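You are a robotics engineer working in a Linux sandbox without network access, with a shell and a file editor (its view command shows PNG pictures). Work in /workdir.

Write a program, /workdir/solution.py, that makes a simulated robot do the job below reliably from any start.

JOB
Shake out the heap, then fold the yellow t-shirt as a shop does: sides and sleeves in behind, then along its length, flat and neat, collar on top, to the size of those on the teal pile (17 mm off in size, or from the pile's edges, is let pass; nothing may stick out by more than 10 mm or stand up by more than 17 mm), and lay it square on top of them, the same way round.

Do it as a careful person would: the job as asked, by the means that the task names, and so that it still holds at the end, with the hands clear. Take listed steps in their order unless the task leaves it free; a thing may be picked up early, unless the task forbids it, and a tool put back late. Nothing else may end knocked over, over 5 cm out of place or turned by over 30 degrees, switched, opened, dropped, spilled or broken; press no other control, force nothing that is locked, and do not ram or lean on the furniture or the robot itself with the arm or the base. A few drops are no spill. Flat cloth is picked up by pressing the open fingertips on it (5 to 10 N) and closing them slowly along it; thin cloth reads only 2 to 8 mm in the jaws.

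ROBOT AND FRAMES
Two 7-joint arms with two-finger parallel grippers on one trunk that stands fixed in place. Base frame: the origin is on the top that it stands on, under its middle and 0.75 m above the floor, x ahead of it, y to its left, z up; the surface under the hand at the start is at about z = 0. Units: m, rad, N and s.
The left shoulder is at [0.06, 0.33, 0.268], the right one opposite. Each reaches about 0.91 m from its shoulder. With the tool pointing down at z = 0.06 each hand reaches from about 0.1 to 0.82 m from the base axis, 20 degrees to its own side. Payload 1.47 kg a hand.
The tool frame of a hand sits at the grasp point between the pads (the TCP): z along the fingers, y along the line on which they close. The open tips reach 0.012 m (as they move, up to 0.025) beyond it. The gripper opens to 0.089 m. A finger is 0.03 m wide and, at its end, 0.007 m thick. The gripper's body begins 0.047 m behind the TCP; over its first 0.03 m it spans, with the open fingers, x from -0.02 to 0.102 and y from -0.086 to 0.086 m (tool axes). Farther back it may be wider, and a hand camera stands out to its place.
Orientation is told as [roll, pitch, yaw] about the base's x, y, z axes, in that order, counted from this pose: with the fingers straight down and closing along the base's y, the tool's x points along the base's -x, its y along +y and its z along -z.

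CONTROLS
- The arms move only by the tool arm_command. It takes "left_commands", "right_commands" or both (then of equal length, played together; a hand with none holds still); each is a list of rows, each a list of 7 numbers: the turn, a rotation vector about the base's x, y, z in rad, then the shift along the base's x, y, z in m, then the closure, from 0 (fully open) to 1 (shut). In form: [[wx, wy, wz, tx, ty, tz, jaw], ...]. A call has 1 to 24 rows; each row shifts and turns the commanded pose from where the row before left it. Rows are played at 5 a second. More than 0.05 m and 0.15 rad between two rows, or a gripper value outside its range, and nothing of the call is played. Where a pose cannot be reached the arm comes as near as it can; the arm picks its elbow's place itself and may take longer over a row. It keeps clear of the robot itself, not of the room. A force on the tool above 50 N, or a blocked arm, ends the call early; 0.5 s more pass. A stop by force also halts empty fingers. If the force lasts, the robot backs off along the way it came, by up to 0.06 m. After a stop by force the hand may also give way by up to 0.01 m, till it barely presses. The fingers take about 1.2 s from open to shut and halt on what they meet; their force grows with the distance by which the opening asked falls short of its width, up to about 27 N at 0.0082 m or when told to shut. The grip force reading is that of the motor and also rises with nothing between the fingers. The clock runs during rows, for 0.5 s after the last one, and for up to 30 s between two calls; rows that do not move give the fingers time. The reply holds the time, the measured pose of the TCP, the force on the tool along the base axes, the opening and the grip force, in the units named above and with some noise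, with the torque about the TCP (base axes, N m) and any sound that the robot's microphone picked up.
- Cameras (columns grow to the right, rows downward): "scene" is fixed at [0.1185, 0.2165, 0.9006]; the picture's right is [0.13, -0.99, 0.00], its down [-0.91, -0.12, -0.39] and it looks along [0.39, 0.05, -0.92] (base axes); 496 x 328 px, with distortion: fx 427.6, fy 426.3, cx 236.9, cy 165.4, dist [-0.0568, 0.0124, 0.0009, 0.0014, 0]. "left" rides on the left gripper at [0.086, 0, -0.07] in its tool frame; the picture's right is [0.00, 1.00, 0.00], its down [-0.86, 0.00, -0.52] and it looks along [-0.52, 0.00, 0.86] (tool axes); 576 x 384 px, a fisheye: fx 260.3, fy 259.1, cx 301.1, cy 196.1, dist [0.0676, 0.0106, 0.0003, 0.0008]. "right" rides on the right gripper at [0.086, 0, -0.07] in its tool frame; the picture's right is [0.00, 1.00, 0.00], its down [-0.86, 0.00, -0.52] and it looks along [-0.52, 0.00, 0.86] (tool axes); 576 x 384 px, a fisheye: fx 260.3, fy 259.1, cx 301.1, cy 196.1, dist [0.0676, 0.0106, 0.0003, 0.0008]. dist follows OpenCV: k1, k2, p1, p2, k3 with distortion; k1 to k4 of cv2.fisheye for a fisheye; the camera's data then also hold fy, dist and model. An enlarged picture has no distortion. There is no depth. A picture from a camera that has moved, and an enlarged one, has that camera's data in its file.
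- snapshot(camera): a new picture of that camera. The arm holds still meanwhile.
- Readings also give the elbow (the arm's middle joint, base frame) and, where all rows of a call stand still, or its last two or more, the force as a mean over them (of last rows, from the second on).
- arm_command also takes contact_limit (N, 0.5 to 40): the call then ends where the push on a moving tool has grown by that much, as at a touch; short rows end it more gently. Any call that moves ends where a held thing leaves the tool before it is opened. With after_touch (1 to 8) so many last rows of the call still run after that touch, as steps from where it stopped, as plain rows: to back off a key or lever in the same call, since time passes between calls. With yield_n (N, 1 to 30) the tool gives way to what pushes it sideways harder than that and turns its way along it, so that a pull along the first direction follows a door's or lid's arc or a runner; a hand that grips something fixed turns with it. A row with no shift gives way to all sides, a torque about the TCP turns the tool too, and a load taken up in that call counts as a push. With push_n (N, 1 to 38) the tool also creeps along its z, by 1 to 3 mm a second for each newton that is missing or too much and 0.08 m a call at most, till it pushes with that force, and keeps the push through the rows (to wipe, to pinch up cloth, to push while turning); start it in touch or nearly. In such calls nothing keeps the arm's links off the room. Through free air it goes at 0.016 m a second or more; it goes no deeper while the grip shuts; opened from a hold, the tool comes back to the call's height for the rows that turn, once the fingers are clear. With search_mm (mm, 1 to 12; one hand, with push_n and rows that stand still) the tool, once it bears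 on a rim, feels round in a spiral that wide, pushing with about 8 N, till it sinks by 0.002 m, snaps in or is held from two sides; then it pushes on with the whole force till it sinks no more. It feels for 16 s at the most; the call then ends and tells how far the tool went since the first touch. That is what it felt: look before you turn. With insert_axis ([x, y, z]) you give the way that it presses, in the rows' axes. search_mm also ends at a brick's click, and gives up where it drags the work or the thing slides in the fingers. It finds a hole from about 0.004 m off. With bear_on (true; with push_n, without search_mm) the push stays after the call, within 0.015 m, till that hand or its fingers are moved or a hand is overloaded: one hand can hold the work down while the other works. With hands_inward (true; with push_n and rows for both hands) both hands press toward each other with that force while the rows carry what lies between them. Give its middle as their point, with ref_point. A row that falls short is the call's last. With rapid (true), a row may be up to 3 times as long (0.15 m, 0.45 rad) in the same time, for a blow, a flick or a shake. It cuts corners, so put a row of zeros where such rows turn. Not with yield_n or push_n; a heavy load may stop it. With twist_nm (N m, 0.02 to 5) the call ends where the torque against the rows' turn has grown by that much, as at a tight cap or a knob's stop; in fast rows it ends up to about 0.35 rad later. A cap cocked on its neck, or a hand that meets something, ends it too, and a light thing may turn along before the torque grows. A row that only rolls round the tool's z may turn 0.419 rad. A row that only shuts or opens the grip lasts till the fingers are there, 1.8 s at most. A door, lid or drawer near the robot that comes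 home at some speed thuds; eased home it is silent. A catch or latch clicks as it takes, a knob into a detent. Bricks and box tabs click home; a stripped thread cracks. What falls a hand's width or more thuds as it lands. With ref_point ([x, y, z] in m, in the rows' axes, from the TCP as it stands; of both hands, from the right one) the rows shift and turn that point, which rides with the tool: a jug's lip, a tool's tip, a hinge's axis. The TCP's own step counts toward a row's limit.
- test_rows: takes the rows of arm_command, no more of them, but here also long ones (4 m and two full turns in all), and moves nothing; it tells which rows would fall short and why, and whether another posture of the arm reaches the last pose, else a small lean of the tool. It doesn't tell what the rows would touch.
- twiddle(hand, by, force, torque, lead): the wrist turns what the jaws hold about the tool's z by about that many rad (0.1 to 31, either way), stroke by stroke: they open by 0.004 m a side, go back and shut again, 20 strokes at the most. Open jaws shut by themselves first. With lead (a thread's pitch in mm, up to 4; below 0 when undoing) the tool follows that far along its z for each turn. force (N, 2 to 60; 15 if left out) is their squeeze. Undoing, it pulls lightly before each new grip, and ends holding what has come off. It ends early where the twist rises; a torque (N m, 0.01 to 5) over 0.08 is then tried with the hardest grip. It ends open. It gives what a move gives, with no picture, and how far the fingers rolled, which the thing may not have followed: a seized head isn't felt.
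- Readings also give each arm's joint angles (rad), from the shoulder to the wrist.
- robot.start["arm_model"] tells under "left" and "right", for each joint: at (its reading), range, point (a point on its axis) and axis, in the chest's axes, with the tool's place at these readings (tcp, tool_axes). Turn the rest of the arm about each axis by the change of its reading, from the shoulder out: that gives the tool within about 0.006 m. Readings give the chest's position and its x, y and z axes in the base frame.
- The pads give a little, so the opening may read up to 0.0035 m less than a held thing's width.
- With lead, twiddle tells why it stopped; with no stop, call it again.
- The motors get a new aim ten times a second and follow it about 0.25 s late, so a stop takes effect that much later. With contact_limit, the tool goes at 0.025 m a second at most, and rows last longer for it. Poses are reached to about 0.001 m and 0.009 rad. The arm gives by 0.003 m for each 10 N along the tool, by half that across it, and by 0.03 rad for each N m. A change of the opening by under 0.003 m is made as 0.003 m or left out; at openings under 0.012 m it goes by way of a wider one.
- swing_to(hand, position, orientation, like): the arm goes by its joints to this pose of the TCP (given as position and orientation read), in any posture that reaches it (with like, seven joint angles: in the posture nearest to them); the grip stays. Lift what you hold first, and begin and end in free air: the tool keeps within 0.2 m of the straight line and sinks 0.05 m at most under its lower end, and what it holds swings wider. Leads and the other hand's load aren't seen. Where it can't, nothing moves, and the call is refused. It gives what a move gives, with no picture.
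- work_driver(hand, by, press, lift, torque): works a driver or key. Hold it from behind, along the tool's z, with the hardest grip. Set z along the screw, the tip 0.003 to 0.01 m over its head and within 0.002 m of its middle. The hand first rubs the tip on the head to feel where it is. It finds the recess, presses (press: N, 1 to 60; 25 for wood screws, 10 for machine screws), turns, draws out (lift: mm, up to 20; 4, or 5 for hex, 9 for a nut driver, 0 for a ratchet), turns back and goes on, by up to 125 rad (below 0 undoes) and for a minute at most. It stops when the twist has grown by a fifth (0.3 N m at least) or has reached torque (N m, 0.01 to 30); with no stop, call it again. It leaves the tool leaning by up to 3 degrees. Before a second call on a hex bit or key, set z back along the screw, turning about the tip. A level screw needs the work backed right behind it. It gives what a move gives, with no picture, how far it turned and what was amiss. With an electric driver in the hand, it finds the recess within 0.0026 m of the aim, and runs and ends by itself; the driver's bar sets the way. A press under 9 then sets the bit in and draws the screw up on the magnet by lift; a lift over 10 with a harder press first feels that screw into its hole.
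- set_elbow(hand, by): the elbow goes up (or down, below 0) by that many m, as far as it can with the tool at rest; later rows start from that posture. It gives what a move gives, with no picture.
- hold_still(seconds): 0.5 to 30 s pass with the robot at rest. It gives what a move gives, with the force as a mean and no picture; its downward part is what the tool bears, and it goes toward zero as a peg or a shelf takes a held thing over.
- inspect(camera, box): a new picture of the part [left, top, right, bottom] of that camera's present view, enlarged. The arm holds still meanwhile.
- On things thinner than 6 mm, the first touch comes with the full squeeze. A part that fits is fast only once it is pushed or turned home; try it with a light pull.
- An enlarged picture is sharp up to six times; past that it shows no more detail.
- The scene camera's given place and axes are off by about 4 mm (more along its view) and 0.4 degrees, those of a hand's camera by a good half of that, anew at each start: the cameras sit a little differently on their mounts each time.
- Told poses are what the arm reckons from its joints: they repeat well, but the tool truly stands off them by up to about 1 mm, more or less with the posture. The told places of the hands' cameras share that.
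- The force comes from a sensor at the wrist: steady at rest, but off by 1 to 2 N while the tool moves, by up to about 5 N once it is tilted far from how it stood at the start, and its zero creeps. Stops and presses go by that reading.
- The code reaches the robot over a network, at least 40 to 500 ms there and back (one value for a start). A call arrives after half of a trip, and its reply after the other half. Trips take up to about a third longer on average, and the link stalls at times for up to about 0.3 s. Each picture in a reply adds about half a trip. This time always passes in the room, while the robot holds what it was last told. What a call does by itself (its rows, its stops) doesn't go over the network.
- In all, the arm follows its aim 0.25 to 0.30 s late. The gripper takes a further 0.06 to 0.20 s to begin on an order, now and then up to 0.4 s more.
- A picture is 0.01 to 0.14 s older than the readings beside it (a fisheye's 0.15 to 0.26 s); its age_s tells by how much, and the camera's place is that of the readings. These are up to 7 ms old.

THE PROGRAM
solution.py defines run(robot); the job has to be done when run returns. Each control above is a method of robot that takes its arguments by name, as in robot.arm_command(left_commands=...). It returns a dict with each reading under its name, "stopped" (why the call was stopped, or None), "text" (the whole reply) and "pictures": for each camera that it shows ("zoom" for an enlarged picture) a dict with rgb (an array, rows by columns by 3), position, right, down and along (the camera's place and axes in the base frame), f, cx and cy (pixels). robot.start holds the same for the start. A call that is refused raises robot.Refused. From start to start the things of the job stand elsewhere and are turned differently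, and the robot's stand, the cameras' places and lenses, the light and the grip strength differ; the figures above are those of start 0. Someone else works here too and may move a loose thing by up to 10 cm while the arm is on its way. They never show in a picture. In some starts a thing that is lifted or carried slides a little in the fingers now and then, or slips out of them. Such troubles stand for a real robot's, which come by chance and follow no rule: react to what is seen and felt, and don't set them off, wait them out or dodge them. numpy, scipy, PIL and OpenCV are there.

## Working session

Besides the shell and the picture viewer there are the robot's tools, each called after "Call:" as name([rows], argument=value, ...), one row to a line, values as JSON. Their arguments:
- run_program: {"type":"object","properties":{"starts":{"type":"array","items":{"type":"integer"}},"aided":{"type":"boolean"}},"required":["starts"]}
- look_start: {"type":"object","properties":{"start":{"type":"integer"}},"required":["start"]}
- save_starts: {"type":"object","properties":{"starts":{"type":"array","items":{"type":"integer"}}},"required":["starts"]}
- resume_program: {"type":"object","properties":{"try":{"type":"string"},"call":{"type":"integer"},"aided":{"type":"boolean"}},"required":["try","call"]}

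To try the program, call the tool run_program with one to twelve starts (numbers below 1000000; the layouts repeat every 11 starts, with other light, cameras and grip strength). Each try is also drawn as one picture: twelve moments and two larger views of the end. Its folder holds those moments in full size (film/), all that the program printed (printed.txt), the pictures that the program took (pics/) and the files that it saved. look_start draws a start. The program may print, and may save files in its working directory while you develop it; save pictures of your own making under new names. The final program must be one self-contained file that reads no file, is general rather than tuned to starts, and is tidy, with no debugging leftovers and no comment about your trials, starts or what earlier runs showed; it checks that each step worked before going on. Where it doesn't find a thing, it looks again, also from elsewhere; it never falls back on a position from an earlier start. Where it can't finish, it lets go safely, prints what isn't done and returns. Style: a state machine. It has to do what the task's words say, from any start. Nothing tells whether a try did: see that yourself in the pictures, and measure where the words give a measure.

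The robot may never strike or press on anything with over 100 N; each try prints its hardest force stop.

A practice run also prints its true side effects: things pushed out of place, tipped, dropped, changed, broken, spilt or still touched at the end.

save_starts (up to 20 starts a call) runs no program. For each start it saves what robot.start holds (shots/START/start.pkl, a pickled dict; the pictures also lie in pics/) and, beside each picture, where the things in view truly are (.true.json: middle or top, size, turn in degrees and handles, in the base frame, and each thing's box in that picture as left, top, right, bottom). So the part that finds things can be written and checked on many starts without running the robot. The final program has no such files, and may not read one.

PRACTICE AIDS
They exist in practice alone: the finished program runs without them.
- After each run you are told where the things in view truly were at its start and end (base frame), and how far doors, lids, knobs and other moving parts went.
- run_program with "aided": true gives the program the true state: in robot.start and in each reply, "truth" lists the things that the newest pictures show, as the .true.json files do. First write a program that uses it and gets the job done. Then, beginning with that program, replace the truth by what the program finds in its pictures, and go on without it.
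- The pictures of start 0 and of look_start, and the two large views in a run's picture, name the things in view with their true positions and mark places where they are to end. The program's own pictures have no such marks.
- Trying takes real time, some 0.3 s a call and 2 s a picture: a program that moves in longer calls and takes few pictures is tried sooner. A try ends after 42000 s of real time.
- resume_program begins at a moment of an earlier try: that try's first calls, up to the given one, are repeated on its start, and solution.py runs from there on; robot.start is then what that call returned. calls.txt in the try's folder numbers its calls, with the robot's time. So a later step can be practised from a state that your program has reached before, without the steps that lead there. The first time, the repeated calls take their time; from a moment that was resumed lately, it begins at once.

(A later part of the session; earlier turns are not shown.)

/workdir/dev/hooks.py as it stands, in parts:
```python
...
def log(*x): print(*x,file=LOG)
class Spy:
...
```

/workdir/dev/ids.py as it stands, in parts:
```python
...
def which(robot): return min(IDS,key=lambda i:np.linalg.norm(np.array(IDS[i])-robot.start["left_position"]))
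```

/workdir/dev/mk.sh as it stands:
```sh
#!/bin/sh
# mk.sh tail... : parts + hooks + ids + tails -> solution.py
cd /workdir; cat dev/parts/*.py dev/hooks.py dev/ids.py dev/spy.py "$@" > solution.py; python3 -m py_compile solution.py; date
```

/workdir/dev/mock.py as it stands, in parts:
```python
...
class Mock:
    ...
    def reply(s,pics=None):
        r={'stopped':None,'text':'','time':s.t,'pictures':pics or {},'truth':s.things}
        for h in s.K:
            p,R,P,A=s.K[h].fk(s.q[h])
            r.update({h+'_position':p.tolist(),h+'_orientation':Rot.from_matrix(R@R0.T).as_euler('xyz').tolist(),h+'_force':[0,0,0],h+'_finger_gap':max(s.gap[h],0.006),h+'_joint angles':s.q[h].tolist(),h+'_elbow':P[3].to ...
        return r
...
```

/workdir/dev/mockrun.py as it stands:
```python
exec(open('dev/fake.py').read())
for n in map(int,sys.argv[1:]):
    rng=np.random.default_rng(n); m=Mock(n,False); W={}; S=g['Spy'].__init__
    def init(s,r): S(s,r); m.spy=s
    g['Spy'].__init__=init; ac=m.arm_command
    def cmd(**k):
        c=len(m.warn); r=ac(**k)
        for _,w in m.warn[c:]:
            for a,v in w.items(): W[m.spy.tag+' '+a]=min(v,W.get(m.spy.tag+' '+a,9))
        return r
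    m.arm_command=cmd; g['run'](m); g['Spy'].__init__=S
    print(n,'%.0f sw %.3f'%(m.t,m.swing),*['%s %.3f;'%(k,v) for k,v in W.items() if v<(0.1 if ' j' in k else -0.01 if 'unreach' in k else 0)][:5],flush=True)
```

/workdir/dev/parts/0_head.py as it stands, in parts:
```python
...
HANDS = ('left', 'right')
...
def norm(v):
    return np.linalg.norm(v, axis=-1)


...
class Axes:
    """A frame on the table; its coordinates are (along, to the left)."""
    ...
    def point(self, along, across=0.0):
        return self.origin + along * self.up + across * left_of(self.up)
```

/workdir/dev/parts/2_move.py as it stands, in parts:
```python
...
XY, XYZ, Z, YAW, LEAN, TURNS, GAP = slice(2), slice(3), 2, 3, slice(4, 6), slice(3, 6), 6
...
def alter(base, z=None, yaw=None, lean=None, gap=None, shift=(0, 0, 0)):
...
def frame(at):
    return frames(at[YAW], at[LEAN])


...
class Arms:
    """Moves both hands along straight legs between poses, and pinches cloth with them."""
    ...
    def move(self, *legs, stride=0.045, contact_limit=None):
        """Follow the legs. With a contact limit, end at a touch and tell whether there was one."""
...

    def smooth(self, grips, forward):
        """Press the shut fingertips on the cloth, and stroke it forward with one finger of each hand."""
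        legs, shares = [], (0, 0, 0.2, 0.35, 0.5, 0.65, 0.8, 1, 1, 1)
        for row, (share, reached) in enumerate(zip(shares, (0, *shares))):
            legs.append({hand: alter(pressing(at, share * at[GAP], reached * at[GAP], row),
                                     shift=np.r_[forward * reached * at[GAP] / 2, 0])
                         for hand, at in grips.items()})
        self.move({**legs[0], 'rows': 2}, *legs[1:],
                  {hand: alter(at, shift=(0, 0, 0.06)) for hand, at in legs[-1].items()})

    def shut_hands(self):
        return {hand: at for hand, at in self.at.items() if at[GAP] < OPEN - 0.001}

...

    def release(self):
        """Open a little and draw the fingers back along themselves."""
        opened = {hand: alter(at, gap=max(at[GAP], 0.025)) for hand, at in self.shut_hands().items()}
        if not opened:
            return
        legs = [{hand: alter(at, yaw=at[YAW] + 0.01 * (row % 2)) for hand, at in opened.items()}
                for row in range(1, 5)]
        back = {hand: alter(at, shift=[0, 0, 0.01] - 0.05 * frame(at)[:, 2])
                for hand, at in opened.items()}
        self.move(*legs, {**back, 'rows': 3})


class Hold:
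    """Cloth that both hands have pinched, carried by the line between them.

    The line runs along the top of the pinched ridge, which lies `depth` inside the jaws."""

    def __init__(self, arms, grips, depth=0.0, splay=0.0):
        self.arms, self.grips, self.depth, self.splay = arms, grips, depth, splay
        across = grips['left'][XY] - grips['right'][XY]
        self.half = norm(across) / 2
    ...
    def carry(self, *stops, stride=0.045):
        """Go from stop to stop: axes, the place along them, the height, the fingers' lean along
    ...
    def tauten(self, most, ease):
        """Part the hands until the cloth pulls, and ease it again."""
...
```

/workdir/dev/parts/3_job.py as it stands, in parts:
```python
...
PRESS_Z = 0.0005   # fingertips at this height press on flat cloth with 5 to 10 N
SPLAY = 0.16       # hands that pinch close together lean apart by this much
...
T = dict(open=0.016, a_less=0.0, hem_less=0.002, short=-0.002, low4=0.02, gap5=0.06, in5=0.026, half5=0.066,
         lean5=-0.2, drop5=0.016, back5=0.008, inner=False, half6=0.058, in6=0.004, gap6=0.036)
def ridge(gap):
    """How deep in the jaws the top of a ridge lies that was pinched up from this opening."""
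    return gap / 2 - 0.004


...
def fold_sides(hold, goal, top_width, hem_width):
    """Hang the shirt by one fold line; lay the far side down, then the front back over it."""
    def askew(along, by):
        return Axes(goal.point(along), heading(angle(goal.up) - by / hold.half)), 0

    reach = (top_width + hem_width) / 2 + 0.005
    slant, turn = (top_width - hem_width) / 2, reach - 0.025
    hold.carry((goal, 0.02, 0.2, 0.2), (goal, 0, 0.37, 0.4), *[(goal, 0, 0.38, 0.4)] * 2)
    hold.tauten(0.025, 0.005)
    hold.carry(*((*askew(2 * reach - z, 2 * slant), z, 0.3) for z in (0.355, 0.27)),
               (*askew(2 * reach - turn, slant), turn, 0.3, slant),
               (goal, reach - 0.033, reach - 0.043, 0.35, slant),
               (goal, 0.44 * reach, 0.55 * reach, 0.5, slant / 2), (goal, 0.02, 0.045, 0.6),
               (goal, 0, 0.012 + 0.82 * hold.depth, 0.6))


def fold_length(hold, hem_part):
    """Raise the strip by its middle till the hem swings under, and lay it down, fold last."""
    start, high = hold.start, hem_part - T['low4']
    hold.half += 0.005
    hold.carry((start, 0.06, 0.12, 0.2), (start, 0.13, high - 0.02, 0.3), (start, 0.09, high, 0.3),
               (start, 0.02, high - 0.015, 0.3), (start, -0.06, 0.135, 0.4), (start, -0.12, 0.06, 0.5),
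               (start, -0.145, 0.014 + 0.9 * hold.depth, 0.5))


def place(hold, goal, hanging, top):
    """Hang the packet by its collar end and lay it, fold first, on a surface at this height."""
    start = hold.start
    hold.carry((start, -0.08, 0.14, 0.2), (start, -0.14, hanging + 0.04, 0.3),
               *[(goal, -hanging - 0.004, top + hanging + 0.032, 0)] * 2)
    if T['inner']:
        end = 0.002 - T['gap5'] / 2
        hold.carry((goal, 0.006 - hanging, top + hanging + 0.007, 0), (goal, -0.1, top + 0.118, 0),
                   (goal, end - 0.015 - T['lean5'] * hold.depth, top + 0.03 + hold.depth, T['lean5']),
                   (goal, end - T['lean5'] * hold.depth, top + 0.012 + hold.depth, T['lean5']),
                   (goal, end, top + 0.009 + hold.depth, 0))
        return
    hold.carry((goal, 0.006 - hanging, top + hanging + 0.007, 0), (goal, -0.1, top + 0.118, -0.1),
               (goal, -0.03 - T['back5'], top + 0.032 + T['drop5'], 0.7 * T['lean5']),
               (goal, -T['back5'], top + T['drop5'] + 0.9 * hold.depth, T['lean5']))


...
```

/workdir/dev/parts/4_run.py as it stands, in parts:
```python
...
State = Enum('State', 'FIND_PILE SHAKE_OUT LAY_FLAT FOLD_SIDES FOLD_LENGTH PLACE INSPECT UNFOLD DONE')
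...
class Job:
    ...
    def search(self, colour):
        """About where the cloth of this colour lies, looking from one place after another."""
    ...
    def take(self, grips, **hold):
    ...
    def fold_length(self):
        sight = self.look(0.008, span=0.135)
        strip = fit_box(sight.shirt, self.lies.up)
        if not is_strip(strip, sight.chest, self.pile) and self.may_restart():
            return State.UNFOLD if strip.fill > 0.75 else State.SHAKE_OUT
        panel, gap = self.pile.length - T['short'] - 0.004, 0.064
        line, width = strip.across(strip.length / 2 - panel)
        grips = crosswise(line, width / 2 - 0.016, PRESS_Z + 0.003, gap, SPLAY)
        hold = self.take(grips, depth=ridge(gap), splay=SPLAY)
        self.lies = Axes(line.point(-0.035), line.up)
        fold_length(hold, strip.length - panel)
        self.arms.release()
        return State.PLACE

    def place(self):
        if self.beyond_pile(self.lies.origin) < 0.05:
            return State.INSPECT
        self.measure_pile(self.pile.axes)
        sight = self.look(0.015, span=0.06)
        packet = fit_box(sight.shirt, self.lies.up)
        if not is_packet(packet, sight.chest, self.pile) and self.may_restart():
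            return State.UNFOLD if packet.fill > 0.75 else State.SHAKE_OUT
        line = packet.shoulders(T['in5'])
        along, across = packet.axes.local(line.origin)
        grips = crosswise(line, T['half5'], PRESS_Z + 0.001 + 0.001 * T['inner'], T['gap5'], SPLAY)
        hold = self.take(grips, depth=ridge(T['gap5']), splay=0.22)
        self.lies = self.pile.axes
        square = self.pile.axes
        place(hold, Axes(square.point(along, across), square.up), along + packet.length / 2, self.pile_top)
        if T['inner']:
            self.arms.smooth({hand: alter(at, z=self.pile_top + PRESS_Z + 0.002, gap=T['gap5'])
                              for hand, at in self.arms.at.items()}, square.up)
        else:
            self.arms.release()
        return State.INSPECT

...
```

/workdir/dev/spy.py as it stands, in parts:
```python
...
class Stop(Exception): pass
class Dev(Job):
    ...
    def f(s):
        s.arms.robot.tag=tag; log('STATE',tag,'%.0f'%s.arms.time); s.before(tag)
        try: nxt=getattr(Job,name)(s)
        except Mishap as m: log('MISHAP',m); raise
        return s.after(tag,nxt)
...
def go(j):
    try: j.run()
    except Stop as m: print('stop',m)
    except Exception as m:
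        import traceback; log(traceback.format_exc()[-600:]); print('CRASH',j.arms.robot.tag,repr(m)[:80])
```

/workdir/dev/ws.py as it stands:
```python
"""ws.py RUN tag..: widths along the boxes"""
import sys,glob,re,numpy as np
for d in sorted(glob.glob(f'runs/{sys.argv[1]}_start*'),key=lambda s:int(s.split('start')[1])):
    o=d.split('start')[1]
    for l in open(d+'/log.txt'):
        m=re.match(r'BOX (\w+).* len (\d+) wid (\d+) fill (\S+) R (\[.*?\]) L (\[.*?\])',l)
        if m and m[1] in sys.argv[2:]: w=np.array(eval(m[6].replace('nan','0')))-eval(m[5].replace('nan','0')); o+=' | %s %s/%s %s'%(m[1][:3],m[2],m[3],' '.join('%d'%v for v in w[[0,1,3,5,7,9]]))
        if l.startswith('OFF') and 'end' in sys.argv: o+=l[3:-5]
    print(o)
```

View /workdir/view/a.png

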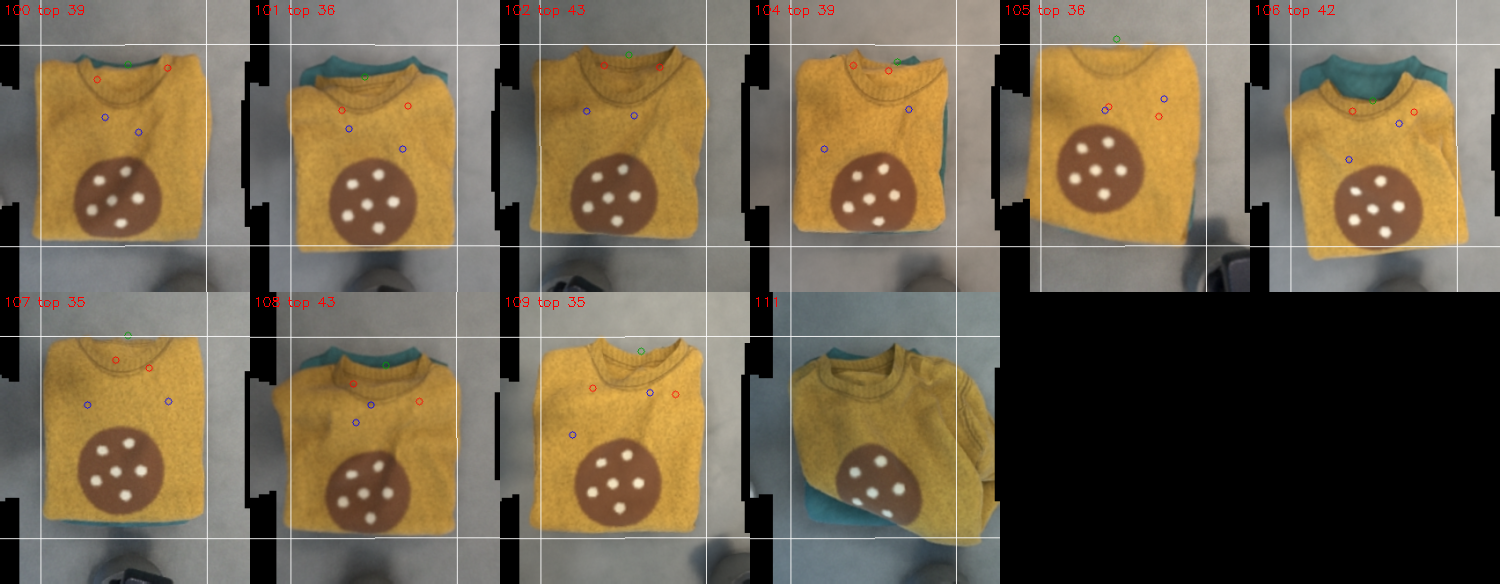

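```bash
cd /workdir; python3 - <<'E'
import re,numpy as np
for run in('014','018','020'):
  out=[]
  for d in sorted(__import__('glob').glob(f'runs/{run}_start*')):
    s=open(d+'/log.txt').read(); B={}
    for t in('strip','packet'):
        m=re.search(r'BOX '+t+r' \[(-?\d+), (-?\d+)\] (\S+) len (\d+) wid (\d+).*?R (\[.*?\]) L (\[.*?\])',s)
        if m: B[t]=(np.array([int(m[1]),int(m[2])]),float(m[3]),int(m[4]),int(m[5]),np.array(eval(m[7].replace('nan','0')))-np.array(eval(m[6].replace('nan','0'))))
    if len(B)==2:
        a=B['strip'][1]; u=np.array([np.cos(a),np.sin(a)]); d_=B['packet'][0]-B['strip'][0]
        out.append('%d,%d,%.0f° +%d'%(d_@u-B['packet'][2]/2-(B['strip'][2]/2-223),d_@[-u[1],u[0]],np.degrees(B['packet'][1]-a),B['packet'][3]-np.median(B['strip'][4])))
  print(run,' | '.join(out))
E
grep -n "sides" runs/020_start103/log.txt | grep -v PIC | sed 's/ q .*//' | sed -n 9,22p | cut -c1-200; grep -A1 "length" runs/020_start110/log.txt | grep -v "PIC\|^--" | sed -n 1,26p | cut -c1-330 | grep -v "hold_still" | tail -12
```

```text
014 -118,-47,-33° +39 | -105,-54,-38° +55 | -114,-50,-34° +51 | -141,3,5° +17 | -133,-45,-35° +37 | -144,-1,3° +25 | -109,-52,-34° +38 | -121,-50,-40° +90 | -119,-49,-37° +43 | -140,0,3° +25 | -122,-56,-39° +52 | -113,-48,-33° +43
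018 -156,2,2° +31 | -152,3,6° +32 | -148,0,1° +56 | -149,-4,-1° +39 | -141,0,1° +24 | -147,0,2° +26 | -147,-2,0° +19 | -153,4,4° +34 | -158,0,2° +32 | -157,-1,1° +27 | -154,-2,0° +29 | -154,0,3° +15
020 -162,2,3° +31 | -153,-4,-1° +29 | -165,1,3° +32 | -152,-2,1° +22 | -161,0,1° +30 | -154,0,1° +34 | -163,4,3° +27 | -163,2,6° +38 | -162,-2,-1° +30 | -151,0,4° +47
97:[1787s t=130.9 #82] sides arm_command 3 l [0.47, 0.2, 0.195] f[0.0, 0.0, 0.3] g0.0885 r [0.37, -0.335, 0.34] f[-0.1, -0.6, -0.4] g0.0888
98:[1790s t=131.9 #83] sides hold_still 0 l [0.469, 0.201, 0.195] f[-0.3, -0.3, 0.3] g0.0885 r [0.37, -0.334, 0.34] f[-0.4, -0.2, 0.0] g0.0888
101:  TRUTH sides [[0.192, -0.139, 0.002], [0.268, -0.445, 0.002], [0.583, -0.466, 0.017], [0.467, -0.068, 0.011]] neck [0.62, -0.219, 0.003] top 0.034 open 0.9
103:[1801s t=135.1 #85] sides arm_command 7 l [0.585, -0.134, 0.135] f[0.1, 0.4, -0.1] g0.0395 r [0.228, -0.208, 0.134] f[-0.2, 0.0, -0.1] g0.0400
106:[1886s t=138.5 #88] sides arm_command 12 l [0.586, -0.135, 0.028] f[-0.5, 0.4, 5.1] g0.0053 r [0.231, -0.207, 0.03] f[0.7, 0.5, 7.8] g0.0045
107:[2041s t=143.4 #89] sides arm_command 17 l [0.473, 0.053, 0.387] f[-0.4, 0.0, -0.2] g0.0045 r [0.289, -0.269, 0.388] f[0.0, -0.4, -0.1] g0.0039
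108:[2088s t=145.1 #90] sides arm_command 1 l [0.481, 0.068, 0.387] f[-0.3, 0.4, -0.2] g0.0031 r [0.281, -0.284, 0.388] f[0.0, -0.6, -0.4] g0.0039
110:[2237s t=149.2 #91] sides arm_command 17 l [0.479, 0.064, 0.033] f[0.1, 0.3, 0.2] g0.0000 r [0.289, -0.278, 0.037] f[2.3, -2.0, 10.0] g0.0039
112:[2368s t=152.0 #92] sides arm_command 7 l [0.454, 0.079, 0.083] f[-0.1, 0.4, 0.1] g0.0249 r [0.291, -0.265, 0.092] f[0.1, -0.1, 0.2] g0.0249
113:[2381s t=155.1 #93] sides arm_command 4 l [0.47, 0.2, 0.195] f[-0.2, 0.6, 0.3] g0.0888 r [0.459, -0.419, 0.194] f[0.2, -0.2, 0.1] g0.0888
114:[2385s t=156.6 #94] sides swing_to 7 l [0.47, 0.2, 0.194] f[0.4, 0.3, 0.0] g0.0888 r [0.459, -0.419, 0.194] f[0.3, -0.4, 0.0] g0.0888
115:[2389s t=157.9 #95] sides swing_to 7 l [0.47, 0.2, 0.194] f[-0.2, 0.3, 0.1] g0.0888 r [0.459, -0.419, 0.194] f[0.1, -0.4, 0.1] g0.0888
116:[2393s t=159.1 #96] sides swing_to 7 l [0.47, 0.2, 0.194] f[0.2, 0.5, 0.3] g0.0888 r [0.459, -0.419, 0.194] f[0.2, -0.4, -0.1] g0.0888
117:[2396s t=160.4 #97] sides swing_to 7 l [0.47, 0.2, 0.194] f[0.3, 0.4, -0.2] g0.0888 r [0.459, -0.419, 0.194] f[0.3, -0.4, 0.1] g0.0888
   TEXT left hand out of reach, approached as far as the arm can: row 1 (row 1: joint 6, 7 at its end (1 is at the shoulder); short by 0.06 m and 0.209 rad) left joints allow a turn about the tool's z of: [6.283, 0.0] right joints allow a turn about the tool's z of: [4.363, -1.745]
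[2308s t=168.3 #105] length arm_command 1 l [0.352, -0.18, 0.212] f[0.0, 0.0, -0.1] g0.0887 r [0.46, -0.421, 0.195] f[0.5, 0.4, -0.4] g0.0887 q [1.45, 1.28, -1.7, 0.77, -1.71, -1.64, 3.06] [-0.2, -0.16, -0.02, 2.32, -0.0, 0.98, -1.27]
   TEXT left hand out of reach, approached as far as the arm can: row 1 (row 1: joint 6, 7 at its end (1 is at the shoulder); short by 0.059 m and 0.209 rad) left joints allow a turn about the tool's z of: [6.283, 0.0] right joints allow a turn about the tool's z of: [4.363, -1.745]
[2318s t=171.2 #106] length arm_command 6 l [0.47, 0.199, 0.196] f[-0.2, 0.1, -0.2] g0.0887 r [0.46, -0.419, 0.196] f[0.2, 0.2, -0.1] g0.0887 q [1.16, 0.91, -1.48, 1.69, -2.23, -1.43, 1.97] [-0.2, -0.16, -0.02, 2.32, -0.0, 0.98, -1.27]
[2324s t=173.3 #107] length swing_to 7 l [0.47, 0.2, 0.195] f[-0.2, -0.2, -0.4] g0.0887 r [0.46, -0.419, 0.196] f[0.3, 0.3, -0.2] g0.0887 q [1.0, 0.6, -1.04, 1.63, -2.6, -1.23, 2.27] [-0.2, -0.16, -0.02, 2.32, -0.0, 0.98, -1.27]
[2328s t=174.6 #108] length swing_to 7 l [0.47, 0.2, 0.195] f[-0.3, -0.2, -0.1] g0.0887 r [0.46, -0.419, 0.196] f[0.2, 0.6, 0.1] g0.0887 q [0.76, 0.46, -0.63, 1.62, -2.85, -1.16, 2.48] [-0.2, -0.16, -0.02, 2.32, -0.0, 0.98, -1.27]
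[2332s t=175.8 #109] length swing_to 7 l [0.47, 0.2, 0.195] f[-0.1, 0.0, -0.1] g0.0887 r [0.46, -0.419, 0.196] f[0.2, 0.3, -0.1] g0.0887 q [0.48, 0.41, -0.23, 1.61, -3.05, -1.13, 2.66] [-0.2, -0.16, -0.02, 2.32, -0.0, 0.98, -1.27]
[2334s t=176.7 #110] length swing_to 7 l [0.47, 0.2, 0.194] f[0.0, 0.2, -0.2] g0.0887 r [0.46, -0.419, 0.196] f[-0.1, 0.4, -0.1] g0.0887 q [0.48, 0.41, -0.23, 1.61, -3.05, -1.13, 2.66] [-0.2, -0.16, -0.02, 2.32, -0.0, 0.98, -1.27]
STATE length 177
[2337s t=177.7 #111] length arm_command 2 l [0.47, 0.2, 0.196] f[0.0, 0.0, -0.1] g0.0887 r [0.46, -0.421, 0.195] f[-0.1, 0.2, 0.0] g0.0887 q [0.47, 0.4, -0.23, 1.61, -3.04, -1.13, 2.65] [-0.2, -0.16, -0.02, 2.31, -0.0, 1.0, -1.27]
[2339s t=178.5 #112] length swing_to 7 l [0.47, 0.2, 0.195] f[-0.1, 0.2, -0.1] g0.0887 r [0.46, -0.421, 0.195] f[0.2, 0.1, 0.0] g0.0887 q [0.47, 0.4, -0.23, 1.61, -3.04, -1.13, 2.65] [-0.2, -0.16, -0.02, 2.31, -0.0, 1.0, -1.27]
[2346s t=180.9 #113] length arm_command 7 l [0.361, -0.153, 0.21] f[-0.6, 0.1, 0.0] g0.0887 r [0.46, -0.42, 0.195] f[0.2, 0.1, -0.2] g0.0887 q [1.51, 1.29, -1.74, 0.99, -1.71, -1.65, 3.06] [-0.2, -0.15, -0.02, 2.31, -0.0, 1.0, -1.27]
```

```bash
cd /workdir; grep "\] sides arm_command\|\] length" runs/020_start110/log.txt | sed -n 5,15p | sed 's/^.*#//; s/ f\[[^]]*\]//g' | cut -c1-200; python3 - <<'E'
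import re,numpy as np,glob
for run in('018','019','020'):
  o=[];j=[]
  for d in sorted(glob.glob(f'runs/{run}_start*')):
    L=[l for l in open(d+'/log.txt') if re.search(r'\] sides arm_command',l)]
    P=[(int(re.search(r'arm_command (\d+)',l)[1]),[np.array(eval(x)) for x in re.findall(r' [lr] (\[.*?\])',l)],[float(x) for x in re.findall(r' g([\d.]+)',l)],[np.array(eval(x)) for x in re.findall(r' f(\[.*?\])',l)],eval(re.search(r' q (\[.*?\])',l)[1])) for l in L]
    k=[i for i,p in enumerate(P) if p[0]==1 and p[2][0]<0.02][0]; D=lambda p:np.linalg.norm(p[1][0]-p[1][1])*1e3
    o.append('%.0f>%.0f+%.0f %.1fN %.1f>%.1f'%(D(P[k-2]),D(P[k-1]),D(P[k])-D(P[k-1]),np.linalg.norm(P[k][3][0][:2]),P[k-1][2][0]*1e3,P[k][2][0]*1e3)); j.append(min(p[4][5] for p in P[k-2:k+3]))
  print(run,' | '.join(o)); print('  minJ6',j)
E
```

```text
86] sides arm_command 7 l [0.584, -0.127, 0.134] g0.0403 r [0.228, -0.208, 0.134] g0.0403 q [0.56, 0.98, 0.35, 0.87, -0.3, 1.33, -2.09] [0.79, -0.58, -0.26, 2.8, -0.03, 1.19, 0.38]
89] sides arm_command 12 l [0.585, -0.128, 0.027] g0.0035 r [0.231, -0.206, 0.03] g0.0041 q [0.55, 1.09, 0.33, 0.98, -0.33, 1.11, -2.06] [0.82, -0.21, -0.3, 2.91, 0.05, 0.72, 0.28]
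90] sides arm_command 17 l [0.474, 0.053, 0.387] g0.0035 r [0.29, -0.271, 0.388] g0.0035 q [0.28, -0.31, 0.28, 2.08, 0.08, 0.88, -1.56] [0.74, -1.01, -0.04, 2.41, -0.42, 1.59, -0.39]
91] sides arm_command 1 l [0.48, 0.066, 0.386] g0.0035 r [0.281, -0.284, 0.388] g0.0035 q [0.28, -0.34, 0.26, 2.13, 0.08, 0.82, -1.59] [0.73, -1.06, -0.05, 2.43, -0.43, 1.62, -0.41]
92] sides arm_command 17 l [0.478, 0.063, 0.034] g0.0035 r [0.289, -0.277, 0.034] g0.0035 q [1.08, 0.47, -0.61, 2.55, -0.5, -0.47, -0.98] [0.86, -0.25, -0.52, 2.92, -0.63, 0.7, -0.14]
93] sides arm_command 7 l [0.453, 0.078, 0.084] g0.0249 r [0.29, -0.263, 0.091] g0.0249 q [1.27, 0.19, -0.79, 2.69, -0.42, -0.32, -1.11] [0.92, -0.46, -0.47, 2.85, -0.54, 0.98, -0.17]
94] length arm_command 4 l [0.47, 0.201, 0.195] g0.0887 r [0.46, -0.419, 0.195] g0.0887 q [1.15, 0.85, -1.42, 1.69, -2.29, -1.38, 0.64] [0.95, -0.36, -1.09, 2.3, -0.37, 1.05, -0.97]
95] length swing_to 7 l [0.47, 0.2, 0.195] g0.0887 r [0.46, -0.419, 0.195] g0.0887 q [1.0, 0.59, -1.03, 1.64, -2.6, -1.22, 0.89] [0.95, -0.36, -1.09, 2.3, -0.37, 1.05, -0.97]
96] length swing_to 7 l [0.47, 0.2, 0.195] g0.0887 r [0.46, -0.419, 0.195] g0.0887 q [0.77, 0.47, -0.66, 1.62, -2.83, -1.16, 1.09] [0.95, -0.36, -1.09, 2.3, -0.37, 1.05, -0.97]
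97] length swing_to 7 l [0.47, 0.2, 0.195] g0.0887 r [0.46, -0.419, 0.195] g0.0887 q [0.51, 0.42, -0.28, 1.6, -3.02, -1.14, 1.25] [0.95, -0.36, -1.09, 2.3, -0.37, 1.05, -0.97]
98] length swing_to 7 l [0.47, 0.2, 0.195] g0.0887 r [0.46, -0.419, 0.195] g0.0887 q [0.49, 0.42, -0.25, 1.6, -3.03, -1.14, 1.26] [0.95, -0.36, -1.09, 2.3, -0.37, 1.05, -0.97]
018 356>366+30 2.7N 4.9>4.9 | 365>374+31 2.6N 3.1>3.1 | 365>375+25 2.5N 3.2>3.2 | 361>373+26 1.7N 4.5>4.5 | 365>380+28 2.8N 3.6>3.6 | 360>372+29 3.8N 3.6>3.6 | 366>378+25 2.9N 3.2>3.2 | 360>370+26 2.3N 3.6>3.6 | 360>369+28 2.5N 4.0>4.0 | 357>368+26 2.8N 3.6>3.6 | 367>379+28 3.0N 4.3>4.3 | 365>377+29 2.7N 4.0>4.0
  minJ6 [-0.45, -0.45, -0.46, -0.45, -0.46, -0.45, -0.46, -0.45, -0.44, -0.44, -0.44, -0.46]
019 359>370+24 2.2N 4.6>4.6 | 363>373+25 2.3N 4.5>4.5 | 365>375+26 2.2N 3.2>3.2 | 364>373+26 2.2N 3.9>3.9 | 363>371+27 2.4N 3.6>3.6 | 359>368+27 3.6N 4.8>4.8 | 356>364+26 3.5N 3.6>3.6 | 355>364+29 2.4N 4.9>4.9 | 356>367+26 2.8N 4.0>3.6 | 361>372+26 2.9N 4.4>4.4 | 370>380+27 3.3N 3.2>3.2 | 365>374+25 2.6N 4.0>4.0
  minJ6 [-0.48, -0.49, -0.48, -0.47, -0.48, -0.49, -0.48, -0.48, -0.48, -0.47, -0.5, -0.5]
020 364>373+26 2.8N 3.5>3.5 | 362>371+26 2.0N 3.6>3.6 | 360>370+25 1.9N 3.6>3.6 | 362>371+34 0.5N 4.5>3.1 | 367>378+27 2.6N 4.0>4.0 | 368>378+26 3.7N 3.6>3.6 | 360>369+32 3.1N 4.3>4.3 | 363>373+28 3.3N 4.3>4.3 | 361>370+29 3.0N 4.0>4.0 | 358>369+25 3.0N 3.6>3.6 | 363>373+30 2.7N 3.5>3.5 | 371>382+30 0.1N 3.6>3.6
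  minJ6 [-0.44, -0.47, -0.46, -0.46, -0.46, -0.46, -0.46, -0.44, -0.49, -0.45, -0.47, -0.45]
```

```bash
cd /workdir; grep -n "def fold_length" -A22 dev/old_3_job.py | cut -c1-170; grep -n -i "length\|turn4\|T.update" dev/m1.py | cut -c1-220; python3 dev/sv.py 014 place; python3 dev/ws.py 014 strip packet | cut -c1-100; grep -h variant runs/014_start*/log.txt | cut -c1-20 | tr '\n' ' '
```

```text
80:def fold_length(hold):
81-    """Raise the strip by its middle till the hem swings under, and lay it down, fold last."""
82-    start, high = hold.start, T['z4']
83-    hold.half += T['taut4']
84-    hold.carry((start, 0.06, 0.12, 0.2), (start, 0.13, high - 0.02, 0.3), (start, 0.09, high, 0.3),
85-               (start, 0.02, high - 0.015, 0.3), (start, -0.06, 0.135, 0.4), (start, -0.12, 0.06, 0.5),
86-               (start, -0.145, 0.014 + 0.9 * hold.depth, 0.5))
87-
88-
89-def place(hold, goal, top):
90-    """Hang the packet by its collar end and lay it, fold first, on a surface at this height."""
91-    start = hold.start
92-    hold.carry((start, -0.08, 0.14, 0.2), (start, -0.14, 0.235, 0.3), *[(goal, -0.2, top + 0.228, 0)] * 2)
93-    hold.carry((goal, -0.19, top + 0.203, 0), (goal, -0.1, top + 0.118, -0.1),
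94-               (goal, -0.03, top + 0.048, 0.7 * T['lean5']), (goal, 0, top + 0.016 + 0.9 * hold.depth, T['lean5']))
95-
96-
97-def zlay(hold, goal, top, drop):
98-    """Hang the strip by its shoulders; lay its lower half out on the pile and the upper back over it."""
99-    start, k = hold.start, 2 * T['reach5']
100-    halfway = Axes(np.array([0.36, -0.03]), unit(start.up + goal.up))
101-    high, turn = drop + 0.018, k / 2 - T['over5']
102-    hold.carry((start, -0.12, 0.19, 0.3), (start, -0.24, 0.37, 0.7), (halfway, 0, top + high, 0.3),
4:    s=np.linspace(-0.47,0.47,11)*b.length; e=b.edges(s)
5:    log('BOX',tag,mm(b.axes.origin),'%.2f'%angle(b.axes.up),'len',mm(b.length),'wid',mm(b.width),'fill %.2f'%b.fill,'R',mm(e[:,0]),'L',mm(e[:,1]))
27:    S=Axes(STRIP.point(0.093),left_of(STRIP.up)); stage('length','length'); j.behold(j.views_close(S,0.125),0.008); tr(spy,'S3'); b=fit_box(j.sight.shirt,S.up); boxlog('strip',b)
28:    s=b.length/2-T['panel']; e=b.edges([s])[0]; F=Axes(b.axes.point(s,e.mean()),b.axes.up); j.do_length(F,e[1]-e[0])
32:    s=b.length/2-T['in5']; e=b.edges([s])[0]; j.do_place(Axes(b.axes.point(s,e.mean()),b.axes.up),e[1]-e[0],Axes(j.pile.axes.point(s,e.mean()),j.pile.axes.up))
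43:    T.update(over=[0.005,0.025][i%2],gap3=[0.036,0.05][i//2%2],ease3=[0.003,0.008][i//6],mode4=int(i%4==3),gap4=[0.064,0.05,0.075][i%3],taut4=[0.002,0.006][(i+1)//2%2],in5=[0.035,0.05][i//3%2],pat=i%2==0)
0 | str 438/187 145 155 164 175 179 180 | pac 227/207 175 179 183 192 206 197
1 | str 431/189 171 178 169 173 172 169 | pac 237/226 180 188 196 212 225 209
2 | str 447/183 143 163 172 177 176 174 | pac 231/211 171 186 191 197 209 193
3 | str 442/190 149 148 165 177 180 179 | pac 227/200 136 179 181 189 197 195
4 | str 436/188 137 181 168 173 174 173 | pac 236/211 118 179 185 197 208 210
5 | str 435/184 178 175 176 180 180 173 | pac 246/268 139 189 211 241 263 233
6 | str 435/185 166 176 177 180 177 172 | pac 232/219 185 191 196 211 219 215
7 | str 439/186 168 177 172 173 172 171 | pac 227/197 163 178 180 188 191 175
8 | str 438/184 164 164 171 176 178 175 | pac 236/226 158 180 193 209 224 201
9 | str 437/181 171 170 170 172 174 173 | pac 231/215 175 181 189 202 214 207
10 | str 438/187 134 163 169 175 181 180 | pac 232/223 180 186 192 208 222 193
11 | str 434/178 146 162 165 166 166 169 | pac 236/183 152 170 174 178 178 174
variant 0 {'a_top':  variant 1 {'a_top':  variant 10 {'a_top': variant 11 {'a_top': variant 2 {'a_top':  variant 3 {'a_top':  variant 4 {'a_top':  variant 5 {'a_top':  variant 6 {'a_top':  variant 7 {'a_top':  variant 8 {'a_top':  variant 9 {'a_top':  
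```

View /workdir/view/a.png

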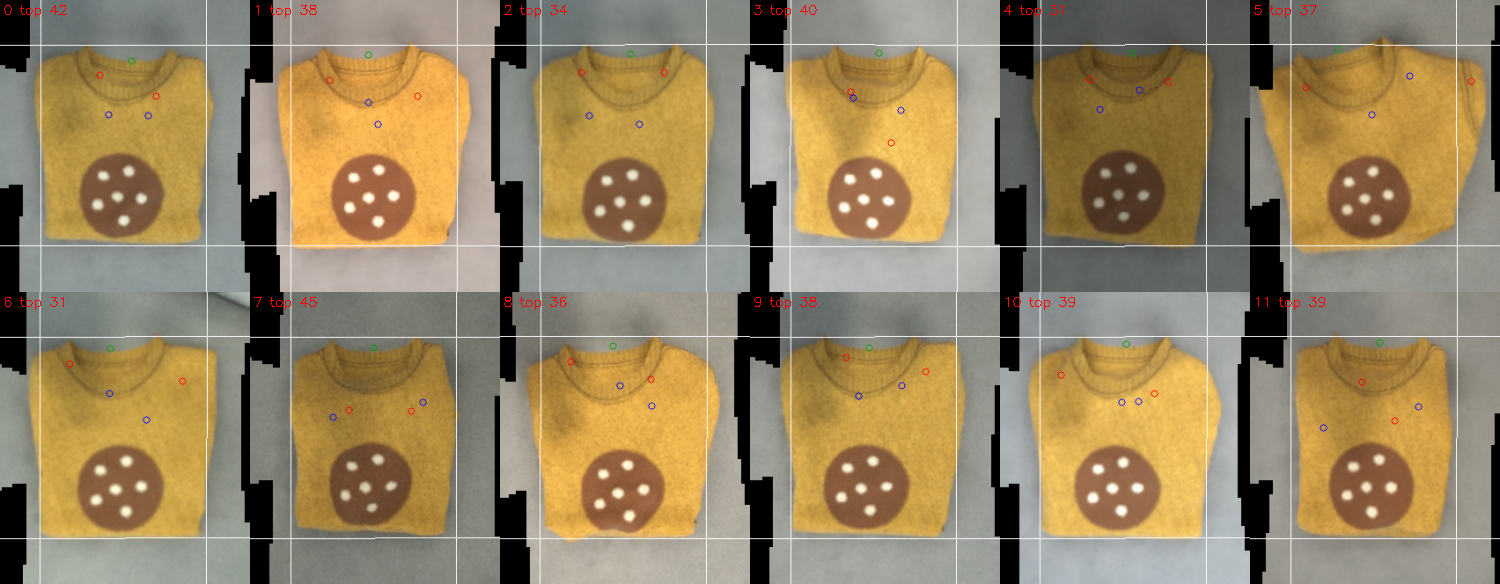

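```bash
cd /workdir
python3 - <<'E'
import re
def sub(f,a,b):
    s=open(f).read(); assert s.count(a)==1,(f,a,s.count(a)); open(f,'w').write(s.replace(a,b))
M='dev/parts/2_move.py'; J='dev/parts/3_job.py'; R='dev/parts/4_run.py'
s=open(M).read()
a=s.index('    def smooth(self'); b=s.index('    def shut_hands'); s=s[:a]+s[b:]
a=s.index('    def release(self'); b=s.index('class Hold')
s=s[:a]+'''    def release(self, gap=0.025, sweep=None):
        """Open a little and draw the fingers back along themselves, after a level sweep if given."""
        opened = {hand: alter(at, gap=max(at[GAP], gap)) for hand, at in self.shut_hands().items()}
        if not opened:
            return
        legs = [{hand: alter(at, yaw=at[YAW] + 0.01 * (row % 2)) for hand, at in opened.items()}
                for row in range(1, 5)]
        if sweep is not None:
            opened = {hand: alter(at, shift=(*sweep, 0)) for hand, at in opened.items()}
            legs.append({**opened, 'rows': 4})
        back = {hand: alter(at, shift=[0, 0, 0.01] - 0.05 * frame(at)[:, 2])
                for hand, at in opened.items()}
        self.move(*legs, {**back, 'rows': 3})


'''+s[b:]
open(M,'w').write(s)
s=open(J).read()
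a=s.index("    if T['inner']:"); b=s.index("    hold.carry((goal, 0.006 - hanging, top + hanging + 0.007, 0), (goal, -0.1, top + 0.118, -0.1),"); s=s[:a]+s[b:]
s=re.sub(r'T = dict\(.*?\)\n','''T = dict(open=0.021, a_less=0.0, hem_less=0.002, short=-0.008, low4=0.018, gap4=0.064, gap5=0.064, in5=0.028, half5=0.066,
         lean5=-0.7, drop5=0.02, back5=0.0, open5=0.02, sweep5=0.04, direct=False, lean4=-0.2, sweep4=0.03, half6=0.058, in6=0.004, gap6=0.036)
''',s,count=1,flags=re.S)
open(J,'w').write(s)
sub(J,'''(goal, -0.1, top + 0.118, -0.1),
               (goal, -0.03 - T['back5'], top + 0.032 + T['drop5'], 0.7 * T['lean5']),
               (goal, -T['back5'], top + T['drop5'] + 0.9 * hold.depth, T['lean5']))''','''(goal, -0.1, top + 0.118, 0.4 * T['lean5']),
               (goal, -0.025 - T['back5'], top + 0.032 + T['drop5'], 0.8 * T['lean5']),
               (goal, -0.013 - T['back5'] - np.sin(T['lean5']) * hold.depth, top + T['drop5'] + np.cos(T['lean5']) * hold.depth, T['lean5']))''')
sub(J,'''    hold.carry((goal, 0.02, 0.2, 0.2), (goal, 0, 0.37, 0.4), *[(goal, 0, 0.38, 0.4)] * 2)
    hold.tauten(0.025, 0.005)
''','''    hold.half += 0.005
    hold.carry((goal, 0.02, 0.2, 0.2), (goal, 0, 0.37, 0.4))
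    hold.half += 0.012
    hold.carry(*[(goal, 0, 0.38, 0.4)] * 3)
''')
sub(J,'def place(hold','''def fold_onto(hold, goal, hanging, top):
    """Hang the strip by its middle and lay it, ends first, on a pile whose far edge is the goal."""
    start, lean = hold.start, T['lean4']
    hold.half += 0.005
    hold.carry((start, 0.02, 0.12, 0), (start, 0.03, top + hanging + 0.02, 0), (goal, 0.06, top + hanging + 0.02, 0),
               (goal, 0.055, top + hanging - 0.008, 0), (goal, 0.03, top + hanging - 0.008, 0))
    hold.carry(*((goal, -share * hanging, top + 0.008 + rise * hanging, lean * share)
                 for share, rise in ((0.21, 0.91), (0.46, 0.76), (0.73, 0.5), (0.92, 0.25), (1.02, 0.06))))


def place(hold''')
sub(R,'''        if T['inner']:
            self.arms.smooth({hand: alter(at, z=self.pile_top + PRESS_Z + 0.002, gap=T['gap5'])
                              for hand, at in self.arms.at.items()}, square.up)
        else:
            self.arms.release()
''','''        self.arms.release(T['open5'], T['sweep5'] * square.up)
''')
sub(R," + 0.001 * T['inner']","")
sub(R,"0.004, 0.064\n","0.004, T['gap4']\n")
sub(R,'''        hold = self.take(grips, depth=ridge(gap), splay=SPLAY)
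''','''        if T['direct']:
            hold = self.take(grips, splay=SPLAY)
            self.lies = self.pile.axes
            goal = Axes(self.lies.point(self.pile.length / 2), self.lies.up)
            fold_onto(hold, goal, panel - ridge(gap), self.pile_top)
            self.arms.release(0.03, -T['sweep4'] * goal.up)
            return State.INSPECT
        hold = self.take(grips, depth=ridge(gap), splay=SPLAY)
''')
E
cat > dev/m6.py <<'E'


class J(Dev):
    def may_restart(s): return False
    def before(s,tag):
        if s.arms.time>330: raise Stop('time')
def run(robot):
    i=(which(robot)-100)%12
    if i in DIRECT: T.update(direct=True,short=-0.003)
    log('variant',i,T); go(J(Spy(robot)))
DIRECT=range(12)
E
dev/mk.sh dev/m6.py; python3 dev/mockrun.py 100 101 102 103 2>&1 | grep -v '^variant\|lies folded\|^\[\]' | cut -c1-300 > /tmp/a.txt & python3 dev/mockrun.py 104 105 109 110 2>&1 | grep -v '^variant\|lies folded\|^\[\]' | cut -c1-300 > /tmp/b.txt; wait; cat /tmp/a.txt /tmp/b.txt;  ONLY=length TAGS=length timeout 400 python3 dev/swv.py 100 102 104 105 109 2>&1 | tail -12 | cut -c1-260
```

```text
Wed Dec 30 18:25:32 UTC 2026
100 156 sw 0.064
101 155 sw 0.064
102 160 sw 0.066
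103 157 sw 0.073 shake arms fore/wrist -0.002; shake arms fore/axis -0.002;
104 156 sw 0.065
105 159 sw 0.065
109 159 sw 0.070
110 157 sw 0.065
length best 0.3 0.0 arms 0.013 l lim 0.52 jump 0.29 room 0.060 wind 0.3 r lim 0.65 jump 0.29 room 0.035 wind 0.3 | L [ 0.6  0.6  0.6  0.6  0.6  0.6  0.6  0.6 -0.2] R [ 0.5  0.6  0.6  0.6  0.6  0.6  0.2 -0.1 -1. ]
   left lim [0.51 0.51 0.5  0.51 0.51 0.52 0.53 0.54 0.56] jump [0.29 0.24 0.24 0.25 0.26 0.29 0.33 0.37 0.26] room [ 0.06  0.06  0.06  0.06  0.06  0.06  0.06  0.03 -0.01] wind [1.85 1.64 1.22 0.83 0.48 0.35 0.67 1.04 1.34]
   right lim [0.3  0.41 0.5  0.61 0.65 0.67 0.69 0.13 0.31] jump [0.35 0.3  0.31 0.31 0.29 0.45 0.34 0.44 0.22] room [ 0.05  0.05  0.05  0.04  0.03  0.03  0.01 -0.   -0.01] wind [1.32 1.12 0.78 0.45 0.34 0.65 1.05 2.23 1.78]
[[ 13  13  13  13  13  13  13  13 -29]
 [ 13  13  13  13  13  13  13  13 -29]
 [ 13  13  13  13  13  13  13  13 -29]
 [ 13  13  13  13  13  13  13  13 -29]
 [ 13  13  13  13  13  13  13  13 -29]
 [ 13  13  13  13  13  13  13  13 -29]
 [ 13  13  13  13  13  13  13  13 -29]
 [ 13  13  13  13  13  13  13  13 -29]
 [ 13  13  13  13  13  13  13  13 -29]]
```

```bash
cd /workdir; cat > /tmp/x.py <<'E'
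_r=Arms.release
def rel(a,*k,**kw):
    t=a.robot.tag
    if t in('length','place','sides'): print(t,*['%s yaw %.2f lean %s J567 %s'%(h[0],a.at[h][YAW],np.round(a.at[h][LEAN],2),np.round(a.reply[h+'_joint angles'][4:],1)) for h in HANDS])
    _r(a,*k,**kw)
Arms.release=rel
E
for n in 100 109 105 102; do X="$(cat /tmp/x.py)" python3 dev/mockrun.py $n 2>&1 | grep "^length\|^sides" | cut -c1-200; done
```

```text
sides l yaw -5.23 lean [ 0.52 -0.3 ] J567 [-0.3 -0.4 -1.3] r yaw -2.09 lean [-0.11 -0.29] J567 [-0.7  0.8 -0.2]
length l yaw -4.45 lean [-0.31  0.37] J567 [ 0.4  1.2 -0.5] r yaw -4.45 lean [-0.27  0.22] J567 [0.9 0.6 1.9]
sides l yaw -5.23 lean [ 0.52 -0.3 ] J567 [-0.3 -0.4 -1.2] r yaw -2.09 lean [-0.12 -0.26] J567 [-0.6  0.8 -0.2]
length l yaw -5.26 lean [-0.26 -0.03] J567 [ 0.3  0.9 -1.7] r yaw -4.56 lean [-0.09  0.24] J567 [0.9 0.6 2. ]
sides l yaw -5.23 lean [ 0.52 -0.3 ] J567 [-0.4 -0.5 -1.1] r yaw -2.09 lean [-0.12 -0.26] J567 [-0.6  0.8 -0.2]
length l yaw -4.78 lean [-0.6  0.1] J567 [ 0.4  1.2 -1.2] r yaw -4.46 lean [-0.19  0.17] J567 [0.9 0.7 2. ]
sides l yaw -5.23 lean [ 0.52 -0.3 ] J567 [-0.4 -0.5 -1.2] r yaw -2.09 lean [-0.11 -0.29] J567 [-0.6  0.8 -0.2]
length l yaw -4.13 lean [-0.15  0.06] J567 [ 0.6  0.9 -0.1] r yaw -4.13 lean [-0.26  0.02] J567 [0.5 0.8 1.7]
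```

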